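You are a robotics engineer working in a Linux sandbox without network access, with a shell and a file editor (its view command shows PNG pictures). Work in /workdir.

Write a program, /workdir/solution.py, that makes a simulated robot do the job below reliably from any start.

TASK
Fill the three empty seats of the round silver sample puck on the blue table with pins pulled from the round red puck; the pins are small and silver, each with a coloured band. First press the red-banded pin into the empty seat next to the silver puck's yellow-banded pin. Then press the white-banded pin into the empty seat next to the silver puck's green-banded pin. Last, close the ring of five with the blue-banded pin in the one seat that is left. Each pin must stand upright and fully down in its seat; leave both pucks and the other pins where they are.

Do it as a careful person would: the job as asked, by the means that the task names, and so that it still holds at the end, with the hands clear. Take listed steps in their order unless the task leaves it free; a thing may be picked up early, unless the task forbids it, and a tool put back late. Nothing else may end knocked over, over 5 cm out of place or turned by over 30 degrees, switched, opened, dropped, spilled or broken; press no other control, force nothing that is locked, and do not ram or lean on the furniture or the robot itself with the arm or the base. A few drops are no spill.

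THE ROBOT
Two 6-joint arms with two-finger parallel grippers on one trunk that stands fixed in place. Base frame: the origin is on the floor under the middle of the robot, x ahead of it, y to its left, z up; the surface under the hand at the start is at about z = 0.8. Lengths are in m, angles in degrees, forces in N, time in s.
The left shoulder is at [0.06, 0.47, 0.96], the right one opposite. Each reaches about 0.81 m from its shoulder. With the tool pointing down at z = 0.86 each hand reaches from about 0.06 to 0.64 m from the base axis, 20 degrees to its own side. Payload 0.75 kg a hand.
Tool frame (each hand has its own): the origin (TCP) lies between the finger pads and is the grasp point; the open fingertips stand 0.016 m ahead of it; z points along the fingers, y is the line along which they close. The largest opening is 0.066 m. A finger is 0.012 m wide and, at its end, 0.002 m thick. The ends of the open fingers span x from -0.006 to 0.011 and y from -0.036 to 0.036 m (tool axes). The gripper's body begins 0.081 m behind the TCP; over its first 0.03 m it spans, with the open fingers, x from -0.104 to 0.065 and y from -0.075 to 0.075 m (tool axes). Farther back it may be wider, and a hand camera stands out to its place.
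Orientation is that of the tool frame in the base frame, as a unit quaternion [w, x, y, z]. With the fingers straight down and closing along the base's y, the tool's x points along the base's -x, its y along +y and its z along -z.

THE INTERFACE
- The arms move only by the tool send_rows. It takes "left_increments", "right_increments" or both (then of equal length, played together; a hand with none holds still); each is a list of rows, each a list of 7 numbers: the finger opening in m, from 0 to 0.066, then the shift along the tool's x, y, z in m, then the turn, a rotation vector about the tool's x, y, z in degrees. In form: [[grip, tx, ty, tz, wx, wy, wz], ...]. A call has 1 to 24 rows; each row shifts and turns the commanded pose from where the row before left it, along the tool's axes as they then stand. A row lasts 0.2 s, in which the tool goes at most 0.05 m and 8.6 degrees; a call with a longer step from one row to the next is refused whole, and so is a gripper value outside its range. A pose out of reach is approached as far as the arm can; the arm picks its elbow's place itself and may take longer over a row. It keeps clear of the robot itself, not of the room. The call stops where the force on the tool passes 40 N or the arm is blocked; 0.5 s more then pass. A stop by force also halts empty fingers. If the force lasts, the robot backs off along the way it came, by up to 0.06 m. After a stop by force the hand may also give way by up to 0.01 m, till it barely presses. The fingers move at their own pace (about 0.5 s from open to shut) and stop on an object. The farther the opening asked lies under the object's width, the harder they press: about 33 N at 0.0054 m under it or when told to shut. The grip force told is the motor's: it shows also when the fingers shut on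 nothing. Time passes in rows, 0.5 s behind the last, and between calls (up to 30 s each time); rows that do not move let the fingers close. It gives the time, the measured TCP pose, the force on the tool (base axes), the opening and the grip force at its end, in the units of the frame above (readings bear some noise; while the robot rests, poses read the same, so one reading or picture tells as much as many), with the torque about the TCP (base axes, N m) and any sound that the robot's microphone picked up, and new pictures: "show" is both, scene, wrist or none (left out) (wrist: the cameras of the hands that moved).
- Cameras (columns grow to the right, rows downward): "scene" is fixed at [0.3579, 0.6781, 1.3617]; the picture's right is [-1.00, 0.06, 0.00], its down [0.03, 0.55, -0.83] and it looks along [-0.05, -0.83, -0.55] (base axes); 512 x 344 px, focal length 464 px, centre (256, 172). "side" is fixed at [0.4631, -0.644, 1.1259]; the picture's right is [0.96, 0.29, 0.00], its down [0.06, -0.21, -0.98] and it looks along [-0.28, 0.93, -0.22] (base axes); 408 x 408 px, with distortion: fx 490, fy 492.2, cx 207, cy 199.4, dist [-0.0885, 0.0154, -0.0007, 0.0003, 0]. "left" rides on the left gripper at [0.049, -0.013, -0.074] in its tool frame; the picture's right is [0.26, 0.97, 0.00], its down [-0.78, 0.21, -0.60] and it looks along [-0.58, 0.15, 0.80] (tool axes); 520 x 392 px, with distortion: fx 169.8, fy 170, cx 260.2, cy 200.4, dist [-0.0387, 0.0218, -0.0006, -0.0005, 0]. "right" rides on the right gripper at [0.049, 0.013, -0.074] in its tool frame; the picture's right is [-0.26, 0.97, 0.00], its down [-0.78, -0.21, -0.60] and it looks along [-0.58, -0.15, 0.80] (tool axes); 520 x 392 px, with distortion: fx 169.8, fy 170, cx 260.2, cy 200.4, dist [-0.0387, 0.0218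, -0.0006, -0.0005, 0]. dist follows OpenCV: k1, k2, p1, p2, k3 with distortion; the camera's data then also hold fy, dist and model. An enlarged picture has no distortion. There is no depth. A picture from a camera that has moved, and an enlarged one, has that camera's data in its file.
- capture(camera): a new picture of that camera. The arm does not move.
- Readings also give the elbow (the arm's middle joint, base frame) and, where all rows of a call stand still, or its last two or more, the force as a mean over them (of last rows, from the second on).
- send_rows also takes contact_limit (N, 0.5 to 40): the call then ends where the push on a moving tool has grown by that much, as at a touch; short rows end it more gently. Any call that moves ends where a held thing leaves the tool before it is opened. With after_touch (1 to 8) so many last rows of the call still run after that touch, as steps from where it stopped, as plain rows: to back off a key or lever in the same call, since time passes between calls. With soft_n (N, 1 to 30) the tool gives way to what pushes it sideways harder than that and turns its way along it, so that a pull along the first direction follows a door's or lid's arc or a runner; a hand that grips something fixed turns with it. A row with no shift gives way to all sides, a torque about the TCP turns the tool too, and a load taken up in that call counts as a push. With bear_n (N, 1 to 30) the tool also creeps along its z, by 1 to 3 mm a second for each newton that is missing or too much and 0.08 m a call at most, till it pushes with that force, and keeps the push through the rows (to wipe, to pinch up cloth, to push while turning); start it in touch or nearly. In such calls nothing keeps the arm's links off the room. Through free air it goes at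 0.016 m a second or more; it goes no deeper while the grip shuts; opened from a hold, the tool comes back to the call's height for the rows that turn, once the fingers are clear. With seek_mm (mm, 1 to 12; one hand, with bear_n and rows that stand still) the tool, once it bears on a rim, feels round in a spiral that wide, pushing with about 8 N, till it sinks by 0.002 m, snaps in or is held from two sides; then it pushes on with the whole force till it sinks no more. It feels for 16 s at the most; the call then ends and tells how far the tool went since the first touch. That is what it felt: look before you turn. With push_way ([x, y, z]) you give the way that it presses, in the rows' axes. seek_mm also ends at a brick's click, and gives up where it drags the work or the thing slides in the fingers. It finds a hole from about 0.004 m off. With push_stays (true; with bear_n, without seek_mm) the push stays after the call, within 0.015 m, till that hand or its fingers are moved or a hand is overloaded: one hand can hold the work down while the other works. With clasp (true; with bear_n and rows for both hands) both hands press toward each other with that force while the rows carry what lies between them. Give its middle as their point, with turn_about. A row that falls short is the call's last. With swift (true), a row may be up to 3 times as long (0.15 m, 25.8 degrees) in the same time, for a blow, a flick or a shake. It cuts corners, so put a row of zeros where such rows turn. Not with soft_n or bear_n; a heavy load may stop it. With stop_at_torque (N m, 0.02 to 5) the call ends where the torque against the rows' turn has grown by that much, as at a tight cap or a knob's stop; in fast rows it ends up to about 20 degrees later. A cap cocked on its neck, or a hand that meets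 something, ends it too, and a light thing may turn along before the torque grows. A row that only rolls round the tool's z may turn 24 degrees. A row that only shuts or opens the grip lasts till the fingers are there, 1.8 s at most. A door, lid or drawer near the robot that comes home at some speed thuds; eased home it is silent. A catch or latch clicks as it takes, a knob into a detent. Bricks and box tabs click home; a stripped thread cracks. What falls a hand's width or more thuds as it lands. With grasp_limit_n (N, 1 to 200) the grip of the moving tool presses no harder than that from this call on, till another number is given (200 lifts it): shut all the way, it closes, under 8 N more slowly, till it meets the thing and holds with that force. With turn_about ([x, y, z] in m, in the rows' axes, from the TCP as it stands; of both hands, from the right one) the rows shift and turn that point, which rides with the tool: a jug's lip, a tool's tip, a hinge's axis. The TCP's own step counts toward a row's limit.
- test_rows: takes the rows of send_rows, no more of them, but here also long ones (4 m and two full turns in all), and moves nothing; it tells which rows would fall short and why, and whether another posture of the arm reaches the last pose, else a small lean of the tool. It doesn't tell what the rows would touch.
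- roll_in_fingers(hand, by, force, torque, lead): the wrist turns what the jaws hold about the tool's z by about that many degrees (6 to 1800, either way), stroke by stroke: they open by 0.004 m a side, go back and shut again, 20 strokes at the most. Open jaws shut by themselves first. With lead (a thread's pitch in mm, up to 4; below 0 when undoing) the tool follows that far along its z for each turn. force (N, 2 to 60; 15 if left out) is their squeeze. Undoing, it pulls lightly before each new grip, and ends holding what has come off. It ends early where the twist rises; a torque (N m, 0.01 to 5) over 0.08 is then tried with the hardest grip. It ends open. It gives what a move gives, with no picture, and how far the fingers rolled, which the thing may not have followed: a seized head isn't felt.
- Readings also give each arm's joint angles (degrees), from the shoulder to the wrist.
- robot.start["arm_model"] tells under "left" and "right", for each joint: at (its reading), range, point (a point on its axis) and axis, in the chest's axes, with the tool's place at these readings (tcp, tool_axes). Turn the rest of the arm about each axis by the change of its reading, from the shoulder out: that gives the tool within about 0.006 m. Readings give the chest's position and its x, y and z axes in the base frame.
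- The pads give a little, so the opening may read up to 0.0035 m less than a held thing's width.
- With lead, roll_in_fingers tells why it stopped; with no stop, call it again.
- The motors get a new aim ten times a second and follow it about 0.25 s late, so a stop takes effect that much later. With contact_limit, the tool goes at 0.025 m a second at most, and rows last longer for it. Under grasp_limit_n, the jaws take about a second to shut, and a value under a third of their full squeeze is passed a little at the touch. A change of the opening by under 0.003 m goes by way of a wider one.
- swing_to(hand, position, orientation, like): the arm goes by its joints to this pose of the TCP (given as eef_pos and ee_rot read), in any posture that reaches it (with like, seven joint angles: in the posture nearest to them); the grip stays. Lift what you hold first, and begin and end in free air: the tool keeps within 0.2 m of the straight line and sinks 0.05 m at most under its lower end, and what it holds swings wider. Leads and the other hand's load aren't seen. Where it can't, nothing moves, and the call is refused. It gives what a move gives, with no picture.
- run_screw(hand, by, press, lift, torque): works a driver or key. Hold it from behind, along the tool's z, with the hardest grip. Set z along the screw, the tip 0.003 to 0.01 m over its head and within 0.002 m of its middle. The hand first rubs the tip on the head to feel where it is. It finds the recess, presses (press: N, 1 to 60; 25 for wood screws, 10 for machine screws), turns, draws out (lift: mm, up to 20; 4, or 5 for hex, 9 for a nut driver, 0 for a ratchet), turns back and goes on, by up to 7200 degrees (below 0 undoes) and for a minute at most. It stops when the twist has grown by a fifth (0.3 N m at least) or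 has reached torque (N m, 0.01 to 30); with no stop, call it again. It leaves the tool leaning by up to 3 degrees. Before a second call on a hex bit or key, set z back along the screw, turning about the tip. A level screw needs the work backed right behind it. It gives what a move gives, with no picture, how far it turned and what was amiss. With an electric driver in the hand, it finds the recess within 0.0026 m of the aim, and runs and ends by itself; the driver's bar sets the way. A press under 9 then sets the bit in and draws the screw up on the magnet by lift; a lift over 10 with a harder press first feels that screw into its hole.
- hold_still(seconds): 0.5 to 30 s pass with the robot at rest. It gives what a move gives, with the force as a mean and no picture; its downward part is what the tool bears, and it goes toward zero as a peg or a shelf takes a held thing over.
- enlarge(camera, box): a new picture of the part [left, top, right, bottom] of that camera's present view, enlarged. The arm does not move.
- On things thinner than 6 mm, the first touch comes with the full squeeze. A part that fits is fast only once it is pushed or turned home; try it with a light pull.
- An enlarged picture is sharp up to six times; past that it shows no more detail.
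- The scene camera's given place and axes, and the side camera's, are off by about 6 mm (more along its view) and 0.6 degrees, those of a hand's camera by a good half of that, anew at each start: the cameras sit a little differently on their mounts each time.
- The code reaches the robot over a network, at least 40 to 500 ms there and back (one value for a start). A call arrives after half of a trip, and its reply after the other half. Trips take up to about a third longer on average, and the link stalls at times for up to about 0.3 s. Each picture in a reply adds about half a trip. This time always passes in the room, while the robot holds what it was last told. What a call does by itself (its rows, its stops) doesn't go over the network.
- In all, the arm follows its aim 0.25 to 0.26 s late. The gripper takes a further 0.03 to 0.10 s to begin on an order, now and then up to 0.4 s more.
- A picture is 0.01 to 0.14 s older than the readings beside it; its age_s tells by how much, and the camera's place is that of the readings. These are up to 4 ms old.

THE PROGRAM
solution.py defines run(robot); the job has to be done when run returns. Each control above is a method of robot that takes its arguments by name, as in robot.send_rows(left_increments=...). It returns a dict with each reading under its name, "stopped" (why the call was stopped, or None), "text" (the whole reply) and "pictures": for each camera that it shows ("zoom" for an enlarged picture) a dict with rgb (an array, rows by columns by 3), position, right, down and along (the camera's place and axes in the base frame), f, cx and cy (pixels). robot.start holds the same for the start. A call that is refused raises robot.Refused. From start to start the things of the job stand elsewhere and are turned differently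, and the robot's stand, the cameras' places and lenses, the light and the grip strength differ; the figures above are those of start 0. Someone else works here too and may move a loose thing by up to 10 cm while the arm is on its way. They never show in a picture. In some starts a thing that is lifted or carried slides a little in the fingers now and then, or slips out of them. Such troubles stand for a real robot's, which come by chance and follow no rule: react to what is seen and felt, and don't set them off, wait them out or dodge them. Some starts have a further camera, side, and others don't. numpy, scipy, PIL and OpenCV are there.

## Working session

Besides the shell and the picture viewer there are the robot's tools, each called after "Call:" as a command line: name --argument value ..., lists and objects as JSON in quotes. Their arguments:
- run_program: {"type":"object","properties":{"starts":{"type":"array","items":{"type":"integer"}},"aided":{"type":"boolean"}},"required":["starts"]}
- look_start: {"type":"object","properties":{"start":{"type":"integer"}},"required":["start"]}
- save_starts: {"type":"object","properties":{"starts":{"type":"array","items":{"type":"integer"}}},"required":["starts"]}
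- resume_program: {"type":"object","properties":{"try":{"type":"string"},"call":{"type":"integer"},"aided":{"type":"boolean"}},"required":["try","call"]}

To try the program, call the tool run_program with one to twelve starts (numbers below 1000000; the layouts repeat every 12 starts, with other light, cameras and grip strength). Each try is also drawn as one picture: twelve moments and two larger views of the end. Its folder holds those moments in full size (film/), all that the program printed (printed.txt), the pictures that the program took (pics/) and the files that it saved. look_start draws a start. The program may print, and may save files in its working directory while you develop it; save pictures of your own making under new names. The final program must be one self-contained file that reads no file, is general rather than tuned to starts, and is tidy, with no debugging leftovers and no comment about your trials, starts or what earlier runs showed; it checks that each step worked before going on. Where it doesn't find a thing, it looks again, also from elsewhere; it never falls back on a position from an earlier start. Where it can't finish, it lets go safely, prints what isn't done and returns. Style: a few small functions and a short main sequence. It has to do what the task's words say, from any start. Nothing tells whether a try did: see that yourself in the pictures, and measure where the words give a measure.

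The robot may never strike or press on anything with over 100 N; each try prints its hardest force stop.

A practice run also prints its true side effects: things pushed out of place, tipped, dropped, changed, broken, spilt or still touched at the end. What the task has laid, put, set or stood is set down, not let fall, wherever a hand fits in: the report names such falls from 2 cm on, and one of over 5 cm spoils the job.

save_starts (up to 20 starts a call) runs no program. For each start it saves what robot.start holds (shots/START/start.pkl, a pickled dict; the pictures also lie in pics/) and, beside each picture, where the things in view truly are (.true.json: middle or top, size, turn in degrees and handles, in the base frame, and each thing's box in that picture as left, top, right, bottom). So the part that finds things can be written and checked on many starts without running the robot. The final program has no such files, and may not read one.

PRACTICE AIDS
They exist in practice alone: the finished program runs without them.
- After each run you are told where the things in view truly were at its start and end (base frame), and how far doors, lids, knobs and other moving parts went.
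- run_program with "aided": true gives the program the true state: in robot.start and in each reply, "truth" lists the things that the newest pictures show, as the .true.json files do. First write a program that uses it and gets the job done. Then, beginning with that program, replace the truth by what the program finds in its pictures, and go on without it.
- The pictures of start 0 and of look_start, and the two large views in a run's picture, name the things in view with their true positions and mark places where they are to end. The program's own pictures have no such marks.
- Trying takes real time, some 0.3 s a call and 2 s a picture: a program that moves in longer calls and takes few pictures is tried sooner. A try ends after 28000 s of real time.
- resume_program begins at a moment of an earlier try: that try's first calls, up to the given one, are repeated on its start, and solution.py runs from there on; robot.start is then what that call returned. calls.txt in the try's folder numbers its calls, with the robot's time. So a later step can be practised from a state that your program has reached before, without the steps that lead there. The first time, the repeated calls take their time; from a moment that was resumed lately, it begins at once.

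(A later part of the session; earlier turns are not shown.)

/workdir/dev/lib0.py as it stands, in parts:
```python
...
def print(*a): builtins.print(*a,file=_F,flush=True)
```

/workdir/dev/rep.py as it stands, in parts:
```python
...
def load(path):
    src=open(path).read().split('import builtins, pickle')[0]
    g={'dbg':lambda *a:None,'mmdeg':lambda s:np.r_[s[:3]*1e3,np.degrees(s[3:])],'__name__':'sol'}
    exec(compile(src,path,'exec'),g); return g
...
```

Call:
run_program --starts '[36,37,38,39,40,41,42,43,44,45,46,47]' --aided true

```text
start 36: the program ran to its end; ended at 410 s after 150 calls; force stops 0; side effects: none; picture: runs/034_start36/film.png
truly, at the start (base frame, m): red sample pin middle [0.37, -0.071, 0.831], turned -90.0 degrees; seat of the silver sample puck top [0.456, 0.213, 0.822], turned -90.0 degrees; white sample pin middle [0.35, -0.057, 0.831], turned -90.0 degrees; seat of the silver sample puck top [0.424, 0.189, 0.822], turned -90.0 degrees; blue sample pin middle [0.39, -0.057, 0.831], turned -90.0 degrees; seat of the silver sample puck top [0.432, 0.213, 0.822], turned -90.0 degrees; yellow sample pin middle [0.358, -0.033, 0.831], turned -90.0 degrees; green sample pin middle [0.382, -0.033, 0.831], turned -90.0 degrees; red sample puck middle [0.37, -0.05, 0.812], turned -90.0 degrees; yellow sample pin middle [0.464, 0.189, 0.831], turned -90.0 degrees; green sample pin middle [0.444, 0.175, 0.831], turned -90.0 degrees; silver sample puck middle [0.444, 0.196, 0.812], turned -90.0 degrees; tool head middle [0.655, -0.204, 0.825], turned 147.0 degrees
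truly, at the end (base frame, m): red sample pin middle [0.456, 0.214, 0.831], turned -58.0 degrees; seat of the silver sample puck top [0.456, 0.214, 0.822], turned -89.0 degrees; white sample pin middle [0.425, 0.19, 0.831], turned -64.0 degrees; seat of the silver sample puck top [0.424, 0.19, 0.822], turned -89.0 degrees; blue sample pin middle [0.432, 0.213, 0.831], turned -66.0 degrees; seat of the silver sample puck top [0.431, 0.214, 0.822], turned -89.0 degrees; silver sample puck middle [0.444, 0.197, 0.812], turned -89.0 degrees; green sample pin middle [0.444, 0.176, 0.831], turned -89.0 degrees; yellow sample pin middle [0.464, 0.191, 0.831], turned -89.0 degrees; x-ray lamp middle [0.613, -0.5, 0.885], turned -90.0 degrees; right shutter lamp middle [0.599, -0.576, 0.885], turned -90.0 degrees; left shutter lamp middle [0.652, -0.423, 0.885], turned -90.0 degrees; yellow cable tag middle [0.431, -0.748, 0.825], turned to 0.0 degrees (shut -70.0, open 70.0)
truly, parts that move: yellow cable tag turns from -70 (shut) to 70 (open) degrees: 0 at the start, 0 to 0 on the way, 0 at the end; x-ray start button slides from 0 (shut) to 3 (open) mm: -0 at the start, -0 to -0 on the way, -0 at the end; x-ray off button slides from 0 (shut) to 3 (open) mm: -0 at the start, -0 to -0 on the way, -0 at the end; left shutter button slides from 0 (shut) to 3 (open) mm: -0 at the start, -0 to -0 on the way, -0 at the end; scan button slides from 0 (shut) to 3 (open) mm: -0 at the start, -0 to -0 on the way, -0 at the end; table top drawer slides from 0 (shut) to 340 (open) mm: 0 at the start, 0 to 0 on the way, 0 at the end; right shutter button slides from 0 (shut) to 3 (open) mm: -0 at the start, -0 to -0 on the way, -0 at the end
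solution.py:562: RuntimeWarning: invalid value encountered in scalar divide
  dbg('    colour', self.name, *[np.round(c[0] / c[1], 2) for c in colours])

start 37: the program ran to its end; ended at 385 s after 160 calls; force stops 0; side effects: none; picture: runs/034_start37/film.png
truly, at the start (base frame, m): red sample pin middle [0.485, -0.082, 0.831], turned -90.0 degrees; seat of the silver sample puck top [0.559, 0.055, 0.822], turned -23.0 degrees; white sample pin middle [0.465, -0.068, 0.831], turned -90.0 degrees; seat of the silver sample puck top [0.568, 0.016, 0.822], turned -23.0 degrees; blue sample pin middle [0.505, -0.068, 0.831], turned -90.0 degrees; seat of the silver sample puck top [0.55, 0.032, 0.822], turned -23.0 degrees; yellow sample pin middle [0.473, -0.044, 0.831], turned -90.0 degrees; green sample pin middle [0.497, -0.044, 0.831], turned -90.0 degrees; red sample puck middle [0.485, -0.061, 0.812], turned -90.0 degrees; yellow sample pin middle [0.584, 0.053, 0.831], turned -23.0 degrees; silver sample puck middle [0.57, 0.037, 0.812], turned -23.0 degrees; green sample pin middle [0.589, 0.029, 0.831], turned -23.0 degrees
truly, at the end (base frame, m): red sample pin middle [0.559, 0.055, 0.831], turned -122.0 degrees; seat of the silver sample puck top [0.558, 0.056, 0.822], turned -24.0 degrees; white sample pin middle [0.566, 0.016, 0.831], turned -101.0 degrees; seat of the silver sample puck top [0.567, 0.016, 0.822], turned -24.0 degrees; blue sample pin middle [0.548, 0.033, 0.831], turned -38.0 degrees; seat of the silver sample puck top [0.548, 0.033, 0.822], turned -24.0 degrees; x-ray lamp middle [0.663, -0.55, 0.885], turned -90.0 degrees
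truly, parts that move: x-ray off button slides from 0 (shut) to 3 (open) mm: -0 at the start, -0 to -0 on the way, -0 at the end; left shutter button slides from 0 (shut) to 3 (open) mm: -0 at the start, -0 to -0 on the way, -0 at the end; x-ray start button slides from 0 (shut) to 3 (open) mm: -0 at the start, -0 to -0 on the way, -0 at the end; right shutter button slides from 0 (shut) to 3 (open) mm: -0 at the start, -0 to -0 on the way, -0 at the end; scan button slides from 0 (shut) to 3 (open) mm: -0 at the start, -0 to -0 on the way, -0 at the end

start 38: the program ran to its end; ended at 355 s after 129 calls; force stops 0; side effects: puck a pin blue is still touched; picture: runs/034_start38/film.png
truly, at the start (base frame, m): red sample pin middle [0.385, -0.163, 0.831], turned -90.0 degrees; seat of the silver sample puck top [0.401, 0.146, 0.822], turned -127.0 degrees; white sample pin middle [0.365, -0.149, 0.831], turned -90.0 degrees; seat of the silver sample puck top [0.361, 0.147, 0.822], turned -127.0 degrees; blue sample pin middle [0.405, -0.149, 0.831], turned -90.0 degrees; seat of the silver sample puck top [0.381, 0.161, 0.822], turned -127.0 degrees; yellow sample pin middle [0.373, -0.125, 0.831], turned -90.0 degrees; green sample pin middle [0.397, -0.125, 0.831], turned -90.0 degrees; red sample puck middle [0.385, -0.142, 0.812], turned -90.0 degrees; green sample pin middle [0.368, 0.123, 0.831], turned -127.0 degrees; yellow sample pin middle [0.393, 0.123, 0.831], turned -127.0 degrees; silver sample puck middle [0.381, 0.14, 0.812], turned -127.0 degrees; tool head middle [0.605, -0.254, 0.825], turned 147.0 degrees; scan button middle [0.738, -0.15, 0.863], slid to -0.0 (shut 0.0, open 0.003); right shutter button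 middle [0.738, -0.06, 0.863], slid to -0.0 (shut 0.0, open 0.003)
truly, at the end (base frame, m): red sample pin middle [0.401, 0.147, 0.831], turned -60.0 degrees; seat of the silver sample puck top [0.401, 0.146, 0.822], turned -128.0 degrees; white sample pin middle [0.361, 0.148, 0.831], turned -69.0 degrees; seat of the silver sample puck top [0.361, 0.147, 0.822], turned -128.0 degrees; blue sample pin middle [0.374, 0.153, 0.874], turned -57.0 degrees; seat of the silver sample puck top [0.382, 0.161, 0.822], turned -128.0 degrees; green sample pin middle [0.368, 0.123, 0.831], turned -128.0 degrees; yellow sample pin middle [0.393, 0.122, 0.831], turned -128.0 degrees; silver sample puck middle [0.381, 0.14, 0.812], turned -128.0 degrees; yellow sample pin middle [0.375, -0.124, 0.831], turned -90.0 degrees; green sample pin middle [0.4, -0.124, 0.831], turned -90.0 degrees; red sample puck middle [0.388, -0.141, 0.812], turned -90.0 degrees; x-ray lamp middle [0.563, -0.55, 0.885], turned -90.0 degrees; x-ray off button middle [0.738, 0.12, 0.863], slid to -0.0 (shut 0.0, open 0.003); table top drawer middle [0.436, 0.425, 0.646], slid to 0.0 (shut 0.0, open 0.34); x-ray start button middle [0.738, 0.21, 0.863], slid to -0.0 (shut 0.0, open 0.003)
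truly, parts that move: scan button slides from 0 (shut) to 3 (open) mm: -0 at the start, -0 to -0 on the way, -0 at the end; right shutter button slides from 0 (shut) to 3 (open) mm: -0 at the start, -0 to -0 on the way, -0 at the end; table top drawer slides from 0 (shut) to 340 (open) mm: 0 at the start, 0 to 0 on the way, 0 at the end; x-ray off button slides from 0 (shut) to 3 (open) mm: -0 at the start, -0 to -0 on the way, -0 at the end; x-ray start button slides from 0 (shut) to 3 (open) mm: -0 at the start, -0 to -0 on the way, -0 at the end; left shutter button slides from 0 (shut) to 3 (open) mm: -0 at the start, -0 to -0 on the way, -0 at the end
Not done, as row 1 steps farther than a row can; nothing moved. Pins not seen seated: blue.

start 39: the program ran to its end; ended at 361 s after 138 calls; force stops 0; side effects: none; picture: runs/034_start39/film.png
truly, at the start (base frame, m): red sample pin middle [0.385, -0.32, 0.831], turned -90.0 degrees; seat of the silver sample puck top [0.532, -0.059, 0.822], turned -94.0 degrees; white sample pin middle [0.365, -0.305, 0.831], turned -90.0 degrees; seat of the silver sample puck top [0.498, -0.08, 0.822], turned -94.0 degrees; blue sample pin middle [0.405, -0.305, 0.831], turned -90.0 degrees; seat of the silver sample puck top [0.507, -0.057, 0.822], turned -94.0 degrees; green sample pin middle [0.516, -0.096, 0.831], turned -94.0 degrees; silver sample puck middle [0.518, -0.075, 0.812], turned -94.0 degrees; yellow sample pin middle [0.537, -0.083, 0.831], turned -94.0 degrees; yellow sample pin middle [0.373, -0.282, 0.831], turned -90.0 degrees; green sample pin middle [0.397, -0.282, 0.831], turned -90.0 degrees; red sample puck middle [0.385, -0.299, 0.812], turned -90.0 degrees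; left shutter lamp middle [0.602, -0.523, 0.885], turned -90.0 degrees; tool head middle [0.605, -0.304, 0.825], turned 147.0 degrees; x-ray lamp middle [0.564, -0.6, 0.885], turned -90.0 degrees; left mirror knob middle [0.69, -0.537, 1.039], turned to 0.0 degrees (shut -150.0, open 150.0)
truly, at the end (base frame, m): red sample pin middle [0.529, -0.06, 0.831], turned -83.0 degrees; seat of the silver sample puck top [0.529, -0.06, 0.822], turned -94.0 degrees; white sample pin middle [0.496, -0.081, 0.831], turned -77.0 degrees; seat of the silver sample puck top [0.495, -0.081, 0.822], turned -94.0 degrees; blue sample pin middle [0.505, -0.058, 0.831], turned -72.0 degrees; seat of the silver sample puck top [0.504, -0.058, 0.822], turned -94.0 degrees; yellow sample pin middle [0.374, -0.278, 0.831], turned -93.0 degrees; red sample puck middle [0.385, -0.296, 0.812], turned -93.0 degrees; green sample pin middle [0.398, -0.28, 0.831], turned -93.0 degrees; x-ray lamp middle [0.564, -0.6, 0.885], turned -90.0 degrees; left shutter lamp middle [0.602, -0.523, 0.885], turned -90.0 degrees; right shutter lamp middle [0.549, -0.676, 0.885], turned -90.0 degrees; left mirror knob middle [0.69, -0.537, 1.039], turned to 0.0 degrees (shut -150.0, open 150.0); tool head middle [0.605, -0.304, 0.825], turned 147.0 degrees
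truly, parts that move: left mirror knob turns from -150 (shut) to 150 (open) degrees: 0 at the start, 0 to 0 on the way, 0 at the end; right shutter button slides from 0 (shut) to 3 (open) mm: -0 at the start, -0 to -0 on the way, -0 at the end; left shutter button slides from 0 (shut) to 3 (open) mm: -0 at the start, -0 to -0 on the way, -0 at the end; scan button slides from 0 (shut) to 3 (open) mm: -0 at the start, -0 to -0 on the way, -0 at the end; x-ray off button slides from 0 (shut) to 3 (open) mm: -0 at the start, -0 to -0 on the way, -0 at the end; cold stream switch turns from 0 (shut) to 90 (open) degrees: 90 at the start, 90 to 90 on the way, 90 at the end

start 40: the program ran to its end; ended at 373 s after 144 calls; force stops 0; side effects: none; picture: runs/034_start40/film.png
truly, at the start (base frame, m): red sample pin middle [0.435, 0.046, 0.831], turned -90.0 degrees; seat of the silver sample puck top [0.4, 0.173, 0.822], turned 26.0 degrees; white sample pin middle [0.415, 0.06, 0.831], turned -90.0 degrees; seat of the silver sample puck top [0.436, 0.154, 0.822], turned 26.0 degrees; blue sample pin middle [0.455, 0.06, 0.831], turned -90.0 degrees; seat of the silver sample puck top [0.411, 0.15, 0.822], turned 26.0 degrees; yellow sample pin middle [0.423, 0.084, 0.831], turned -90.0 degrees; red sample puck middle [0.435, 0.067, 0.812], turned -90.0 degrees; green sample pin middle [0.447, 0.084, 0.831], turned -90.0 degrees; yellow sample pin middle [0.418, 0.19, 0.831], turned 26.0 degrees; green sample pin middle [0.44, 0.178, 0.831], turned 26.0 degrees; silver sample puck middle [0.421, 0.169, 0.812], turned 26.0 degrees
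truly, at the end (base frame, m): red sample pin middle [0.4, 0.172, 0.831], turned -72.0 degrees; seat of the silver sample puck top [0.399, 0.172, 0.822], turned 27.0 degrees; white sample pin middle [0.435, 0.153, 0.831], turned -78.0 degrees; seat of the silver sample puck top [0.435, 0.154, 0.822], turned 27.0 degrees; blue sample pin middle [0.411, 0.15, 0.831], turned -69.0 degrees; seat of the silver sample puck top [0.41, 0.15, 0.822], turned 27.0 degrees; yellow sample pin middle [0.417, 0.189, 0.831], turned 27.0 degrees; green sample pin middle [0.439, 0.178, 0.831], turned 27.0 degrees; silver sample puck middle [0.42, 0.168, 0.812], turned 27.0 degrees; x-ray lamp middle [0.613, -0.55, 0.885], turned -90.0 degrees; left shutter lamp middle [0.652, -0.473, 0.885], turned -90.0 degrees; right shutter lamp middle [0.599, -0.626, 0.885], turned -90.0 degrees; yellow sample pin middle [0.42, 0.085, 0.831], turned -88.0 degrees
truly, parts that move: table top drawer slides from 0 (shut) to 340 (open) mm: 0 at the start, 0 to 0 on the way, 0 at the end; x-ray start button slides from 0 (shut) to 3 (open) mm: -0 at the start, -0 to -0 on the way, -0 at the end; x-ray off button slides from 0 (shut) to 3 (open) mm: -0 at the start, -0 to -0 on the way, -0 at the end; left shutter button slides from 0 (shut) to 3 (open) mm: -0 at the start, -0 to -0 on the way, -0 at the end; right shutter button slides from 0 (shut) to 3 (open) mm: -0 at the start, -0 to -0 on the way, -0 at the end

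start 41: the program ran to its end; ended at 389 s after 162 calls; force stops 0; side effects: none; picture: runs/034_start41/film.png
truly, at the start (base frame, m): red sample pin middle [0.485, 0.033, 0.831], turned -90.0 degrees; seat of the silver sample puck top [0.483, 0.245, 0.822], turned 100.0 degrees; white sample pin middle [0.465, 0.048, 0.831], turned -90.0 degrees; seat of the silver sample puck top [0.511, 0.274, 0.822], turned 100.0 degrees; blue sample pin middle [0.505, 0.048, 0.831], turned -90.0 degrees; seat of the silver sample puck top [0.507, 0.249, 0.822], turned 100.0 degrees; cream cable tag middle [0.468, -0.804, 0.834], turned to -0.0 degrees (shut -70.0, open 70.0); yellow sample pin middle [0.471, 0.267, 0.831], turned 100.0 degrees; yellow cable tag middle [0.481, -0.798, 0.825], turned to 0.0 degrees (shut -70.0, open 70.0); green sample pin middle [0.489, 0.285, 0.831], turned 100.0 degrees; right shutter lamp middle [0.649, -0.626, 0.885], turned -90.0 degrees; silver sample puck middle [0.492, 0.264, 0.812], turned 100.0 degrees; x-ray lamp middle [0.664, -0.55, 0.885], turned -90.0 degrees; spot lamp lead middle [0.649, -0.741, 0.883]; round disc middle [0.479, -0.968, 1.023], turned -90.0 degrees; ring lid middle [0.479, -0.968, 1.005], turned -90.0 degrees
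truly, at the end (base frame, m): red sample pin middle [0.484, 0.244, 0.831], turned -46.0 degrees; seat of the silver sample puck top [0.483, 0.244, 0.822], turned 100.0 degrees; white sample pin middle [0.51, 0.272, 0.831], turned -61.0 degrees; seat of the silver sample puck top [0.511, 0.273, 0.822], turned 100.0 degrees; blue sample pin middle [0.508, 0.249, 0.831], turned -48.0 degrees; seat of the silver sample puck top [0.508, 0.248, 0.822], turned 100.0 degrees; yellow sample pin middle [0.472, 0.266, 0.831], turned 100.0 degrees; green sample pin middle [0.489, 0.284, 0.831], turned 100.0 degrees; silver sample puck middle [0.493, 0.263, 0.812], turned 100.0 degrees; x-ray lamp middle [0.664, -0.55, 0.885], turned -90.0 degrees
truly, parts that move: cream cable tag turns from -70 (shut) to 70 (open) degrees: -0 at the start, -0 to -0 on the way, -0 at the end; yellow cable tag turns from -70 (shut) to 70 (open) degrees: 0 at the start, 0 to 0 on the way, 0 at the end; table top drawer slides from 0 (shut) to 340 (open) mm: 0 at the start, 0 to 0 on the way, 0 at the end; x-ray start button slides from 0 (shut) to 3 (open) mm: -0 at the start, -0 to -0 on the way, -0 at the end; x-ray off button slides from 0 (shut) to 3 (open) mm: -0 at the start, -0 to -0 on the way, -0 at the end; left shutter button slides from 0 (shut) to 3 (open) mm: -0 at the start, -0 to -0 on the way, -0 at the end; right shutter button slides from 0 (shut) to 3 (open) mm: -0 at the start, -0 to -0 on the way, -0 at the end

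start 42: the program ran to its end; ended at 655 s after 250 calls; force stops 0; side effects: none; picture: runs/034_start42/film.png
truly, at the start (base frame, m): red sample pin middle [0.385, -0.207, 0.831], turned -90.0 degrees; seat of the silver sample puck top [0.415, -0.028, 0.822], turned 81.0 degrees; white sample pin middle [0.365, -0.193, 0.831], turned -90.0 degrees; seat of the silver sample puck top [0.451, -0.01, 0.822], turned 81.0 degrees; blue sample pin middle [0.405, -0.193, 0.831], turned -90.0 degrees; seat of the silver sample puck top [0.44, -0.032, 0.822], turned 81.0 degrees; yellow sample pin middle [0.411, -0.004, 0.831], turned 81.0 degrees; green sample pin middle [0.433, 0.008, 0.831], turned 81.0 degrees; silver sample puck middle [0.43, -0.013, 0.812], turned 81.0 degrees; yellow sample pin middle [0.373, -0.169, 0.831], turned -90.0 degrees; green sample pin middle [0.397, -0.169, 0.831], turned -90.0 degrees; red sample puck middle [0.385, -0.186, 0.812], turned -90.0 degrees; x-ray off button middle [0.738, 0.07, 0.863], slid to -0.0 (shut 0.0, open 0.003); left shutter button middle [0.738, -0.02, 0.863], slid to -0.0 (shut 0.0, open 0.003); x-ray start button middle [0.738, 0.16, 0.863], slid to -0.0 (shut 0.0, open 0.003); tool head middle [0.605, -0.304, 0.825], turned 147.0 degrees
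truly, at the end (base frame, m): red sample pin middle [0.416, -0.029, 0.831], turned -78.0 degrees; seat of the silver sample puck top [0.416, -0.029, 0.822], turned 81.0 degrees; white sample pin middle [0.451, -0.012, 0.831], turned 61.0 degrees; seat of the silver sample puck top [0.452, -0.011, 0.822], turned 81.0 degrees; blue sample pin middle [0.44, -0.033, 0.831], turned -73.0 degrees; seat of the silver sample puck top [0.44, -0.033, 0.822], turned 81.0 degrees; yellow sample pin middle [0.37, -0.172, 0.831], turned -88.0 degrees; red sample puck middle [0.383, -0.188, 0.812], turned -88.0 degrees; green sample pin middle [0.395, -0.171, 0.831], turned -88.0 degrees; left shutter lamp middle [0.602, -0.523, 0.885], turned -90.0 degrees; right shutter lamp middle [0.548, -0.676, 0.885], turned -90.0 degrees; left mirror knob middle [0.69, -0.538, 1.039], turned to 0.0 degrees (shut -150.0, open 150.0); tool head middle [0.605, -0.304, 0.825], turned 147.0 degrees
truly, parts that move: x-ray off button slides from 0 (shut) to 3 (open) mm: -0 at the start, -0 to -0 on the way, -0 at the end; left shutter button slides from 0 (shut) to 3 (open) mm: -0 at the start, -0 to -0 on the way, -0 at the end; x-ray start button slides from 0 (shut) to 3 (open) mm: -0 at the start, -0 to -0 on the way, -0 at the end; right shutter button slides from 0 (shut) to 3 (open) mm: -0 at the start, -0 to -0 on the way, -0 at the end; scan button slides from 0 (shut) to 3 (open) mm: -0 at the start, -0 to -0 on the way, -0 at the end; left mirror knob turns from -150 (shut) to 150 (open) degrees: 0 at the start, 0 to 0 on the way, 0 at the end
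Looking again: the pin is not in the fingers.
Looking again: the pin is not in the fingers.

start 43: the program ran to its end; ended at 590 s after 205 calls; force stops 0; side effects: none; picture: runs/034_start43/film.png
truly, at the start (base frame, m): red sample pin middle [0.613, -0.171, 0.831], turned -90.0 degrees; seat of the silver sample puck top [0.519, 0.098, 0.822], turned -10.0 degrees; white sample pin middle [0.593, -0.156, 0.831], turned -90.0 degrees; seat of the silver sample puck top [0.537, 0.062, 0.822], turned -10.0 degrees; blue sample pin middle [0.633, -0.156, 0.831], turned -90.0 degrees; seat of the silver sample puck top [0.515, 0.074, 0.822], turned -10.0 degrees; yellow sample pin middle [0.601, -0.133, 0.831], turned -90.0 degrees; red sample puck middle [0.613, -0.15, 0.812], turned -90.0 degrees; green sample pin middle [0.625, -0.133, 0.831], turned -90.0 degrees; yellow sample pin middle [0.544, 0.101, 0.831], turned -10.0 degrees; silver sample puck middle [0.534, 0.083, 0.812], turned -10.0 degrees; green sample pin middle [0.555, 0.079, 0.831], turned -10.0 degrees; tool head middle [0.705, -0.304, 0.825], turned 147.0 degrees
truly, at the end (base frame, m): red sample pin middle [0.519, 0.096, 0.831], turned -96.0 degrees; seat of the silver sample puck top [0.519, 0.096, 0.822], turned -9.0 degrees; white sample pin middle [0.536, 0.061, 0.831], turned -53.0 degrees; seat of the silver sample puck top [0.537, 0.061, 0.822], turned -9.0 degrees; blue sample pin middle [0.516, 0.072, 0.831], turned -51.0 degrees; seat of the silver sample puck top [0.515, 0.072, 0.822], turned -9.0 degrees
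truly, parts that move: left shutter button slides from 0 (shut) to 3 (open) mm: -0 at the start, -0 to -0 on the way, -0 at the end; x-ray off button slides from 0 (shut) to 3 (open) mm: -0 at the start, -0 to -0 on the way, -0 at the end; right shutter button slides from 0 (shut) to 3 (open) mm: -0 at the start, -0 to -0 on the way, -0 at the end; x-ray start button slides from 0 (shut) to 3 (open) mm: -0 at the start, -0 to -0 on the way, -0 at the end; scan button slides from 0 (shut) to 3 (open) mm: -0 at the start, -0 to -0 on the way, -0 at the end; voltage dial turns from 0 (shut) to 270 (open) degrees: 270 at the start, 270 to 270 on the way, 270 at the end

start 44: the program ran to its end; ended at 386 s after 146 calls; force stops 0; side effects: none; picture: runs/034_start44/film.png
truly, at the start (base frame, m): red sample pin middle [0.485, -0.165, 0.831], turned -90.0 degrees; seat of the silver sample puck top [0.5, 0.045, 0.822], turned 66.0 degrees; white sample pin middle [0.465, -0.15, 0.831], turned -90.0 degrees; seat of the silver sample puck top [0.539, 0.054, 0.822], turned 66.0 degrees; blue sample pin middle [0.505, -0.15, 0.831], turned -90.0 degrees; seat of the silver sample puck top [0.523, 0.035, 0.822], turned 66.0 degrees; yellow sample pin middle [0.473, -0.127, 0.831], turned -90.0 degrees; green sample pin middle [0.497, -0.127, 0.831], turned -90.0 degrees; red sample puck middle [0.485, -0.144, 0.812], turned -90.0 degrees; yellow sample pin middle [0.502, 0.07, 0.831], turned 66.0 degrees; green sample pin middle [0.526, 0.075, 0.831], turned 66.0 degrees; silver sample puck middle [0.518, 0.056, 0.812], turned 66.0 degrees; tool head middle [0.705, -0.204, 0.825], turned 147.0 degrees; left shutter lamp middle [0.702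, -0.423, 0.885], turned -90.0 degrees
truly, at the end (base frame, m): red sample pin middle [0.5, 0.045, 0.831], turned -104.0 degrees; seat of the silver sample puck top [0.499, 0.045, 0.822], turned 66.0 degrees; white sample pin middle [0.538, 0.053, 0.831], turned -50.0 degrees; seat of the silver sample puck top [0.538, 0.053, 0.822], turned 66.0 degrees; blue sample pin middle [0.521, 0.035, 0.831], turned -57.0 degrees; seat of the silver sample puck top [0.522, 0.035, 0.822], turned 66.0 degrees; yellow sample pin middle [0.472, -0.129, 0.831], turned -91.0 degrees; x-ray lamp middle [0.664, -0.5, 0.885], turned -90.0 degrees; red sample puck middle [0.484, -0.146, 0.812], turned -91.0 degrees; right shutter lamp middle [0.649, -0.576, 0.885], turned -90.0 degrees; green sample pin middle [0.497, -0.13, 0.831], turned -91.0 degrees
truly, parts that move: right shutter button slides from 0 (shut) to 3 (open) mm: -0 at the start, -0 to -0 on the way, -0 at the end; left shutter button slides from 0 (shut) to 3 (open) mm: -0 at the start, -0 to -0 on the way, -0 at the end; scan button slides from 0 (shut) to 3 (open) mm: -0 at the start, -0 to -0 on the way, -0 at the end; x-ray off button slides from 0 (shut) to 3 (open) mm: -0 at the start, -0 to -0 on the way, -0 at the end

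start 45: the program ran to its end; ended at 374 s after 150 calls; force stops 0; side effects: none; picture: runs/034_start45/film.png
truly, at the start (base frame, m): red sample pin middle [0.385, -0.301, 0.831], turned -90.0 degrees; seat of the silver sample puck top [0.451, -0.194, 0.822], turned -174.0 degrees; white sample pin middle [0.365, -0.286, 0.831], turned -90.0 degrees; seat of the silver sample puck top [0.424, -0.164, 0.822], turned -174.0 degrees; blue sample pin middle [0.405, -0.286, 0.831], turned -90.0 degrees; seat of the silver sample puck top [0.449, -0.169, 0.822], turned -174.0 degrees; green sample pin middle [0.412, -0.185, 0.831], turned -174.0 degrees; yellow sample pin middle [0.373, -0.263, 0.831], turned -90.0 degrees; green sample pin middle [0.397, -0.263, 0.831], turned -90.0 degrees; red sample puck middle [0.385, -0.28, 0.812], turned -90.0 degrees; silver sample puck middle [0.433, -0.183, 0.812], turned -174.0 degrees; yellow sample pin middle [0.429, -0.204, 0.831], turned -174.0 degrees; x-ray lamp middle [0.564, -0.55, 0.885], turned -90.0 degrees; left shutter lamp middle [0.602, -0.473, 0.885], turned -90.0 degrees; tool head middle [0.605, -0.254, 0.825], turned 147.0 degrees; left mirror knob middle [0.69, -0.487, 1.039], turned to 0.0 degrees (shut -150.0, open 150.0)
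truly, at the end (base frame, m): red sample pin middle [0.454, -0.186, 0.831], turned -70.0 degrees; seat of the silver sample puck top [0.453, -0.186, 0.822], turned -159.0 degrees; white sample pin middle [0.421, -0.165, 0.831], turned -68.0 degrees; seat of the silver sample puck top [0.42, -0.165, 0.822], turned -159.0 degrees; blue sample pin middle [0.444, -0.164, 0.831], turned -77.0 degrees; seat of the silver sample puck top [0.445, -0.163, 0.822], turned -159.0 degrees; yellow sample pin middle [0.373, -0.265, 0.831], turned -90.0 degrees; red sample puck middle [0.386, -0.282, 0.812], turned -90.0 degrees; green sample pin middle [0.398, -0.265, 0.831], turned -90.0 degrees; green sample pin middle [0.414, -0.189, 0.831], turned -159.0 degrees; yellow sample pin middle [0.434, -0.202, 0.831], turned -159.0 degrees; left shutter lamp middle [0.602, -0.473, 0.885], turned -90.0 degrees; right shutter lamp middle [0.549, -0.626, 0.885], turned -90.0 degrees; silver sample puck middle [0.433, -0.181, 0.812], turned -159.0 degrees; left mirror knob middle [0.69, -0.487, 1.039], turned to 0.0 degrees (shut -150.0, open 150.0)
truly, parts that move: left mirror knob turns from -150 (shut) to 150 (open) degrees: 0 at the start, 0 to 0 on the way, 0 at the end; scan button slides from 0 (shut) to 3 (open) mm: -0 at the start, -0 to -0 on the way, -0 at the end; right shutter button slides from 0 (shut) to 3 (open) mm: -0 at the start, -0 to -0 on the way, -0 at the end; left shutter button slides from 0 (shut) to 3 (open) mm: -0 at the start, -0 to -0 on the way, -0 at the end

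start 46: the program ran to its end; ended at 399 s after 140 calls; force stops 0; side effects: none; picture: runs/034_start46/film.png
truly, at the start (base frame, m): red sample pin middle [0.457, -0.121, 0.831], turned -90.0 degrees; seat of the silver sample puck top [0.397, 0.057, 0.822], turned 126.0 degrees; white sample pin middle [0.437, -0.106, 0.831], turned -90.0 degrees; seat of the silver sample puck top [0.409, 0.095, 0.822], turned 126.0 degrees; blue sample pin middle [0.477, -0.106, 0.831], turned -90.0 degrees; seat of the silver sample puck top [0.417, 0.071, 0.822], turned 126.0 degrees; yellow sample pin middle [0.377, 0.072, 0.831], turned 126.0 degrees; green sample pin middle [0.385, 0.095, 0.831], turned 126.0 degrees; yellow sample pin middle [0.445, -0.083, 0.831], turned -90.0 degrees; silver sample puck middle [0.397, 0.078, 0.812], turned 126.0 degrees; green sample pin middle [0.469, -0.083, 0.831], turned -90.0 degrees; red sample puck middle [0.457, -0.1, 0.812], turned -90.0 degrees; tool head middle [0.605, -0.254, 0.825], turned 147.0 degrees
truly, at the end (base frame, m): red sample pin middle [0.393, 0.052, 0.831], turned -76.0 degrees; seat of the silver sample puck top [0.393, 0.052, 0.822], turned 122.0 degrees; white sample pin middle [0.408, 0.089, 0.831], turned -45.0 degrees; seat of the silver sample puck top [0.408, 0.089, 0.822], turned 122.0 degrees; blue sample pin middle [0.414, 0.065, 0.831], turned -76.0 degrees; seat of the silver sample puck top [0.414, 0.065, 0.822], turned 122.0 degrees; x-ray lamp middle [0.564, -0.55, 0.885], turned -90.0 degrees; left shutter lamp middle [0.602, -0.473, 0.885], turned -90.0 degrees; right shutter lamp middle [0.549, -0.626, 0.885], turned -90.0 degrees; left mirror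 knob middle [0.69, -0.487, 1.039], turned to 0.0 degrees (shut -150.0, open 150.0); green sample pin middle [0.383, 0.09, 0.831], turned 122.0 degrees
truly, parts that move: left shutter button slides from 0 (shut) to 3 (open) mm: -0 at the start, -0 to -0 on the way, -0 at the end; right shutter button slides from 0 (shut) to 3 (open) mm: -0 at the start, -0 to -0 on the way, -0 at the end; x-ray off button slides from 0 (shut) to 3 (open) mm: -0 at the start, -0 to -0 on the way, -0 at the end; x-ray start button slides from 0 (shut) to 3 (open) mm: -0 at the start, -0 to -0 on the way, -0 at the end; scan button slides from 0 (shut) to 3 (open) mm: -0 at the start, -0 to -0 on the way, -0 at the end; left mirror knob turns from -150 (shut) to 150 (open) degrees: 0 at the start, 0 to 0 on the way, 0 at the end

start 47: the program ran to its end; ended at 389 s after 142 calls; force stops 0; side effects: none; picture: runs/034_start47/film.png
truly, at the start (base frame, m): red sample pin middle [0.435, -0.001, 0.831], turned -90.0 degrees; seat of the silver sample puck top [0.443, 0.224, 0.822], turned 22.0 degrees; white sample pin middle [0.415, 0.014, 0.831], turned -90.0 degrees; seat of the silver sample puck top [0.477, 0.203, 0.822], turned 22.0 degrees; blue sample pin middle [0.455, 0.014, 0.831], turned -90.0 degrees; seat of the silver sample puck top [0.452, 0.201, 0.822], turned 22.0 degrees; yellow sample pin middle [0.423, 0.037, 0.831], turned -90.0 degrees; red sample puck middle [0.435, 0.02, 0.812], turned -90.0 degrees; green sample pin middle [0.447, 0.037, 0.831], turned -90.0 degrees; yellow sample pin middle [0.461, 0.24, 0.831], turned 22.0 degrees; green sample pin middle [0.482, 0.227, 0.831], turned 22.0 degrees; silver sample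 puck middle [0.463, 0.219, 0.812], turned 22.0 degrees; tool head middle [0.655, -0.204, 0.825], turned 147.0 degrees; x-ray start button middle [0.788, 0.26, 0.863], slid to -0.0 (shut 0.0, open 0.003); table top drawer middle [0.486, 0.475, 0.646], slid to 0.0 (shut 0.0, open 0.34); notebook middle [0.75, 0.54, 0.806], turned -86.0 degrees
truly, at the end (base frame, m): red sample pin middle [0.443, 0.223, 0.831], turned -70.0 degrees; seat of the silver sample puck top [0.442, 0.224, 0.822], turned 22.0 degrees; white sample pin middle [0.476, 0.203, 0.831], turned -68.0 degrees; seat of the silver sample puck top [0.476, 0.203, 0.822], turned 22.0 degrees; blue sample pin middle [0.453, 0.201, 0.831], turned -72.0 degrees; seat of the silver sample puck top [0.452, 0.201, 0.822], turned 22.0 degrees; yellow sample pin middle [0.461, 0.24, 0.831], turned 22.0 degrees; green sample pin middle [0.482, 0.227, 0.831], turned 22.0 degrees; silver sample puck middle [0.463, 0.219, 0.812], turned 22.0 degrees; x-ray lamp middle [0.614, -0.5, 0.885], turned -90.0 degrees; right shutter lamp middle [0.599, -0.576, 0.885], turned -90.0 degrees; left shutter lamp middle [0.652, -0.423, 0.885], turned -90.0 degrees; cream cable tag middle [0.418, -0.754, 0.834], turned to -0.0 degrees (shut -70.0, open 70.0); yellow cable tag middle [0.431, -0.748, 0.825], turned to 0.0 degrees (shut -70.0, open 70.0)
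truly, parts that move: x-ray start button slides from 0 (shut) to 3 (open) mm: -0 at the start, -0 to -0 on the way, -0 at the end; table top drawer slides from 0 (shut) to 340 (open) mm: 0 at the start, 0 to 0 on the way, 0 at the end; spray bottle trigger turns from 0 (shut) to 20 (open) degrees: -0 at the start, -0 to -0 on the way, -0 at the end; x-ray off button slides from 0 (shut) to 3 (open) mm: -0 at the start, -0 to -0 on the way, -0 at the end; left shutter button slides from 0 (shut) to 3 (open) mm: -0 at the start, -0 to -0 on the way, -0 at the end; right shutter button slides from 0 (shut) to 3 (open) mm: -0 at the start, -0 to -0 on the way, -0 at the end; cream cable tag turns from -70 (shut) to 70 (open) degrees: -0 at the start, -0 to -0 on the way, -0 at the end; yellow cable tag turns from -70 (shut) to 70 (open) degrees: 0 at the start, 0 to 0 on the way, 0 at the end
```

```bash
cd /workdir; python3 dev/judge.py 034; tail -32 runs/034_start38/out.txt | cut -c1-200; python3 - <<'E'
import pickle,numpy as np
L=pickle.load(open('/workdir/runs/034_start38/log.pkl','rb'))
for i in range(len(L)-8,len(L)):
    n,kw,r=L[i]; print(i,n,r.get('stopped'),r.get('right_joint angles'),r.get('right_eef_pos'))
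print(L[0][2]['arm_model']['right']['range'])
E
```

```text
034_start36 OK   drift 3mm/1 1mm/1 calls 151 picks 3 press 3 stray 0 anch 3 slid 0 unexp 0 notfound 0 stops 0 | minq pin 0.41 puck 0.57
034_start37 OK   drift 1mm/0 1mm/1 calls 161 picks 3 press 3 stray 0 anch 3 slid 3 unexp 0 notfound 0 stops 0 | minq pin 0.48 puck 0.46
034_start38 FAIL[True, True, np.False_] drift 3mm/0 0mm/1 calls 127 picks 3 press 2 stray 0 anch 3 slid 3 unexp 0 notfound 0 stops 0 | minq pin 0.39 puck 0.45 Trouble row 1 steps farther than a row can; nothing moved
034_start39 OK   drift 3mm/3 3mm/0 calls 139 picks 3 press 3 stray 0 anch 3 slid 0 unexp 0 notfound 0 stops 0 | minq pin 0.41 puck 0.56
034_start40 OK   drift 2mm/2 1mm/1 calls 145 picks 3 press 3 stray 0 anch 3 slid 0 unexp 0 notfound 0 stops 0 | minq pin 0.43 puck 0.59
034_start41 OK   drift 1mm/3 1mm/0 calls 163 picks 3 press 3 stray 0 anch 3 slid 0 unexp 0 notfound 0 stops 0 | minq pin 0.42 puck 0.52
034_start42 OK   drift 3mm/2 2mm/0 calls 251 picks 5 press 4 stray 2 anch 5 slid 1 unexp 6 notfound 0 stops 2 | minq pin 0.00 puck 0.58 Lost the pin is not in the fingers Lost the pin is not in the fingers
034_start43 OK   drift 1mm/3 2mm/1 calls 206 picks 3 press 3 stray 0 anch 3 slid 0 unexp 12 notfound 0 stops 0 | minq pin 0.39 puck 0.51
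034_start44 OK   drift 2mm/1 1mm/0 calls 147 picks 3 press 3 stray 0 anch 3 slid 1 unexp 0 notfound 0 stops 0 | minq pin 0.37 puck 0.47
034_start45 OK   drift 2mm/0 2mm/15 calls 151 picks 3 press 3 stray 0 anch 3 slid 1 unexp 2 notfound 0 stops 0 | minq pin 0.44 puck 0.56
034_start46 OK   drift 1mm/2 7mm/4 calls 141 picks 3 press 3 stray 0 anch 3 slid 0 unexp 0 notfound 0 stops 0 | minq pin 0.46 puck 0.54
034_start47 OK   drift 3mm/2 0mm/0 calls 143 picks 3 press 3 stray 0 anch 3 slid 0 unexp 0 notfound 0 stops 0 | minq pin 0.46 puck 0.52
109       dq [ 0.    0.52  0.    0.63 -0.03 -1.11] miss [-0.02  0.06 -0.02  0.18 -0.06 -0.28] sag [ 0.02 -0.52  0.69  0.59 -0.85 -0.54] [0.16 1.02 0.34 0.25 0.04 0.26] 0.70
110     fit red puck q 0.56 [ 0.17 -0.69  0.48 -0.16 -0.11  0.08]
110   lower at [0.03 0.41 2.66] miss 0.39 
111       dq [0.   0.34 0.   0.   0.   0.  ] miss [-0.02 -0.21 -0.2  -0.11  0.27  0.2 ] sag [ 0.03 -0.54  0.7   0.54 -0.83 -0.47] [0.16 1.01 0.34 0.25 0.04 0.25] 0.70
112     fit red puck q 0.55 [-0.6   0.26 -0.08  0.04  0.2   0.02]
112   lower at [0.13 0.89 2.13] miss 0.65 dipped
113       dq [0.  0.3 0.  0.  0.  0. ] miss [ 0.02 -0.03 -0.21 -0.63 -0.09  0.67] sag [ 0.03 -0.54  0.7   0.54 -0.83 -0.47] [0.16 1.01 0.34 0.25 0.04 0.25] 0.70
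114     fit red puck q 0.56 [ 0.23  0.18 -0.2   0.1  -0.11 -0.02]
114   lower at [0.13 1.66 0.13] miss 1.65 dipped
116     pin q 0.39 0.39  [-0.91  1.17  0.12 -2.42  1.55] corner at [1.05 0.31 3.01] lean 3.4 gap 0.0095
116     anchor 0.50
117       dq [ 0.   -2.34  0.   -0.16  1.75  0.44] miss [ 0.01  0.4  -0.3  -0.13  0.01  0.09] sag [ 0.03 -0.54  0.7   0.54 -0.83 -0.47] [0.16 1.01 0.34 0.25 0.04 0.25] 0.70
118     pin q 0.64 0.64 SLID [ 0.54  0.45 -0.17  1.37 -0.19] corner at [ 0.52 -0.06  3.18] lean 2.0 gap 0.0095
118   facing cost 1.0 clr 9.0 el 120 w 32 sw 30
119       dq [ 0.   -2.36  0.   -0.82  1.41  1.58] miss [-0.02  0.12  0.01 -0.19 -0.25  0.08] sag [ 0.03 -0.64  0.77  0.57 -0.84 -0.49] [0.16 1.09 0.34 0.24 0.04 0.25] 0.70
120       dq [  1.98 -41.18  73.46 -94.04  -7.24 139.4 ] miss [-0.02 -0.23  0.54  1.34 -0.56 -1.07] sag [ 0.03 -0.67  0.77  0.62 -0.77 -0.51] [0.16 1.12 0.34 0.24 0.05 0.24] 0.46
121     colour silver puck 0.98 0.93
121     fit silver puck q 0.61 [ 0.23 -0.06 -0.48 -0.44 -0.13  0.34]
123     pin q 0.61 0.61 SLID [-0.26  0.21 -1.76  0.48 -2.26] corner at [ 0.97 -0.23  4.9 ] lean 2.4 gap 0.0094
123     fit silver puck q 0.55 [ 0.04 -0.08 -0.37 -0.   -0.13 -0.09]
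123     pin [21.63  0.7   0.01] lean 1 q 0.58 [112.52  30.91  26.66]
123     pin [-16.5   12.84   0.02] lean 0 q 0.57 [171.56 163.38 150.56]
123     pin [-16.95 -12.51  -0.09] lean 0 q 0.56 [32.94 83.4  45.41]
123     pin [  6.62 -19.89   0.05] lean 1 q 0.53 [126.19  96.19  26.  ]
123   survey silver puck {'red': 0, 'white': 2, 'green': 3, 'yellow': 4} rim 0.1 [388.6  153.17 821.62] lean 4.8 ok
123   facing cost 1.6 clr 9.0 el 125 w 24 sw -30
124       dq [ -25.73   -1.95    2.91  136.4    -6.74 -196.88] miss [  12.42   -2.73    4.57 -127.39  -23.45  155.69] sag [ 0.04 -0.57  0.56  0.34 -0.55 -0.24] [0.16 1.04 0.29 0.27 0.1  0.27] 0.44
126     pin q 0.59 0.58  [-0.01  0.06 -0.03 -0.01  0.15] corner at [ 0.97 -0.29  4.94] lean 2.3 gap 0.0094
126     fit silver puck q 0.54 [ 1.51 -0.41 -3.79 -0.48 -1.09  0.07]
126   coarse [ 6.5  -9.43 43.1  -1.77  0.81 25.93]
126 Trouble row 1 steps farther than a row can; nothing moved
126   facing cost 0.5 clr 9.0 el 94 w 28 sw 20
119 send_rows None [12.1, -26.8, 0.0, 112.5, 0.9, 94.2, 12.1] [0.2722, -0.4214, 1.0774]
120 send_rows None [12.1, -26.8, 0.0, 112.5, 0.9, 94.2, 12.1] [0.2722, -0.4214, 1.0774]
121 enlarge None None None
122 enlarge None None None
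123 enlarge None None None
124 send_rows None [12.1, -26.8, 0.0, 112.5, 0.9, 94.2, 12.1] [0.2722, -0.4214, 1.0774]
125 enlarge None None None
126 enlarge None None None
[[-175.0, 175.0], [-104.0, 70.0], [0.0, 0.0], [2.0, 178.0], [-175.0, 175.0], [-105.0, 126.0], [-175.0, 175.0]]
```

```bash
cd /workdir; grep -E "==|pressed|SLID|Lost|!!|stray|LEAN|UNEXP" runs/034_start42/out.txt | cut -c1-170; python3 dev/slides.py | grep 034
```

```text
 13 == red right tilt 18 from red puck [  6.52 -19.97  -0.  ] 
 48     pin q 0.57 0.57 SLID [-0.49  0.01  0.06 -0.1   3.09] corner at [1.97 0.05 2.84] lean 1.0 gap 0.0086
 50   pressed [0.38 0.28 0.17] rim -0.39 0.02
 59 == white right tilt 18 from red puck [-16.86 -12.18   0.02] 
 75    !! send_rows stopped in row 12 (right hand): the held thing left the tool; the commanded pose is now the measured one ['time: 189.0', "right joints allow a turn ab
 76 Lost the pin is not in the fingers
 82   survey red puck {'blue': 0, 'yellow': 2, 'green': 1} rim 0.0 [ 383.34 -182.91  821.72] lean 0.8 UNEXPECTED
 85   survey red puck {'blue': 0, 'yellow': 2, 'green': 1} rim 0.1 [ 382.77 -182.74  821.81] lean 0.5 UNEXPECTED
 88   survey red puck {'yellow': 2, 'green': 1, 'blue': 0} rim 0.1 [ 383.89 -182.63  821.54] lean 0.7 UNEXPECTED
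 98   stray white [364.49 -52.58 800.6 ]
100 == white right tilt 21 from white-banded pin [0. 0. 0.] loose
110   LEAN [-0.  0.]
113    !! send_rows stopped in row 1 (right hand): the held thing left the tool; the commanded pose is now the measured one ['time: 309.4', "right joints allow a turn abo
114 Lost the pin is not in the fingers
121   survey red puck {'yellow': 2, 'blue': 0, 'green': 1} rim 0.1 [ 383.86 -182.51  822.24] lean 0.7 UNEXPECTED
124   survey red puck {'yellow': 2, 'blue': 0, 'green': 1} rim 0.1 [ 383.13 -183.03  822.07] lean 0.5 UNEXPECTED
127   survey red puck {'yellow': 2, 'green': 1, 'blue': 0} rim 0.1 [ 383.36 -183.15  821.32] lean 0.3 UNEXPECTED
137   stray white [364.45 -47.3  799.9 ]
139 == white right tilt 21 from white-banded pin [0. 0. 0.] loose
153   LEAN [ 0. -0.]
182   pressed [-0.41  0.9   4.37] rim 3.79 4.26
196   pressed [ 0.33 -0.17  0.56] rim -0.14 0.56
205 == blue right tilt 18 from red puck [21.11  0.01  0.  ] 
242   pressed [0.85 0.61 0.11] rim -0.37 -0.10
034_start37 red 42 first [-0.7  3.3] 27(+2):[-0.8 -1.5] 35(+10):[-1.2  0.5] last 48 [1.5 4.4] lean 3.1 
034_start37 white 36 first [0.9 3. ] 81(+10):[-0.2 -0.7] last 92 [1.1 3.9] lean 0.8 
034_start38 white 42 first [0.2 3.4] 77(+7):[-0.1 -1.3] last 91 [0.4 5.1] lean 1.2 
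034_start38 blue 45 first [1.1 3. ] 123(+7):[-0.4 -1.7] last 126 [1.  4.9] lean 2.3 
034_start42 white 18 first [1.  2.6] last 73 [1.1 2.6] lean 2.5 DROP 76
034_start44 blue 36 first [-0.7  3.1] 125(+10):[ 0.1 -1.3] last 138 [-0.8  4.4] lean 1.1 
034_start45 red 15 first [-1.3  2.1] 34(+7):[-0.1 -1.1] last 54 [-1.2  3.3] lean 2.8 
```

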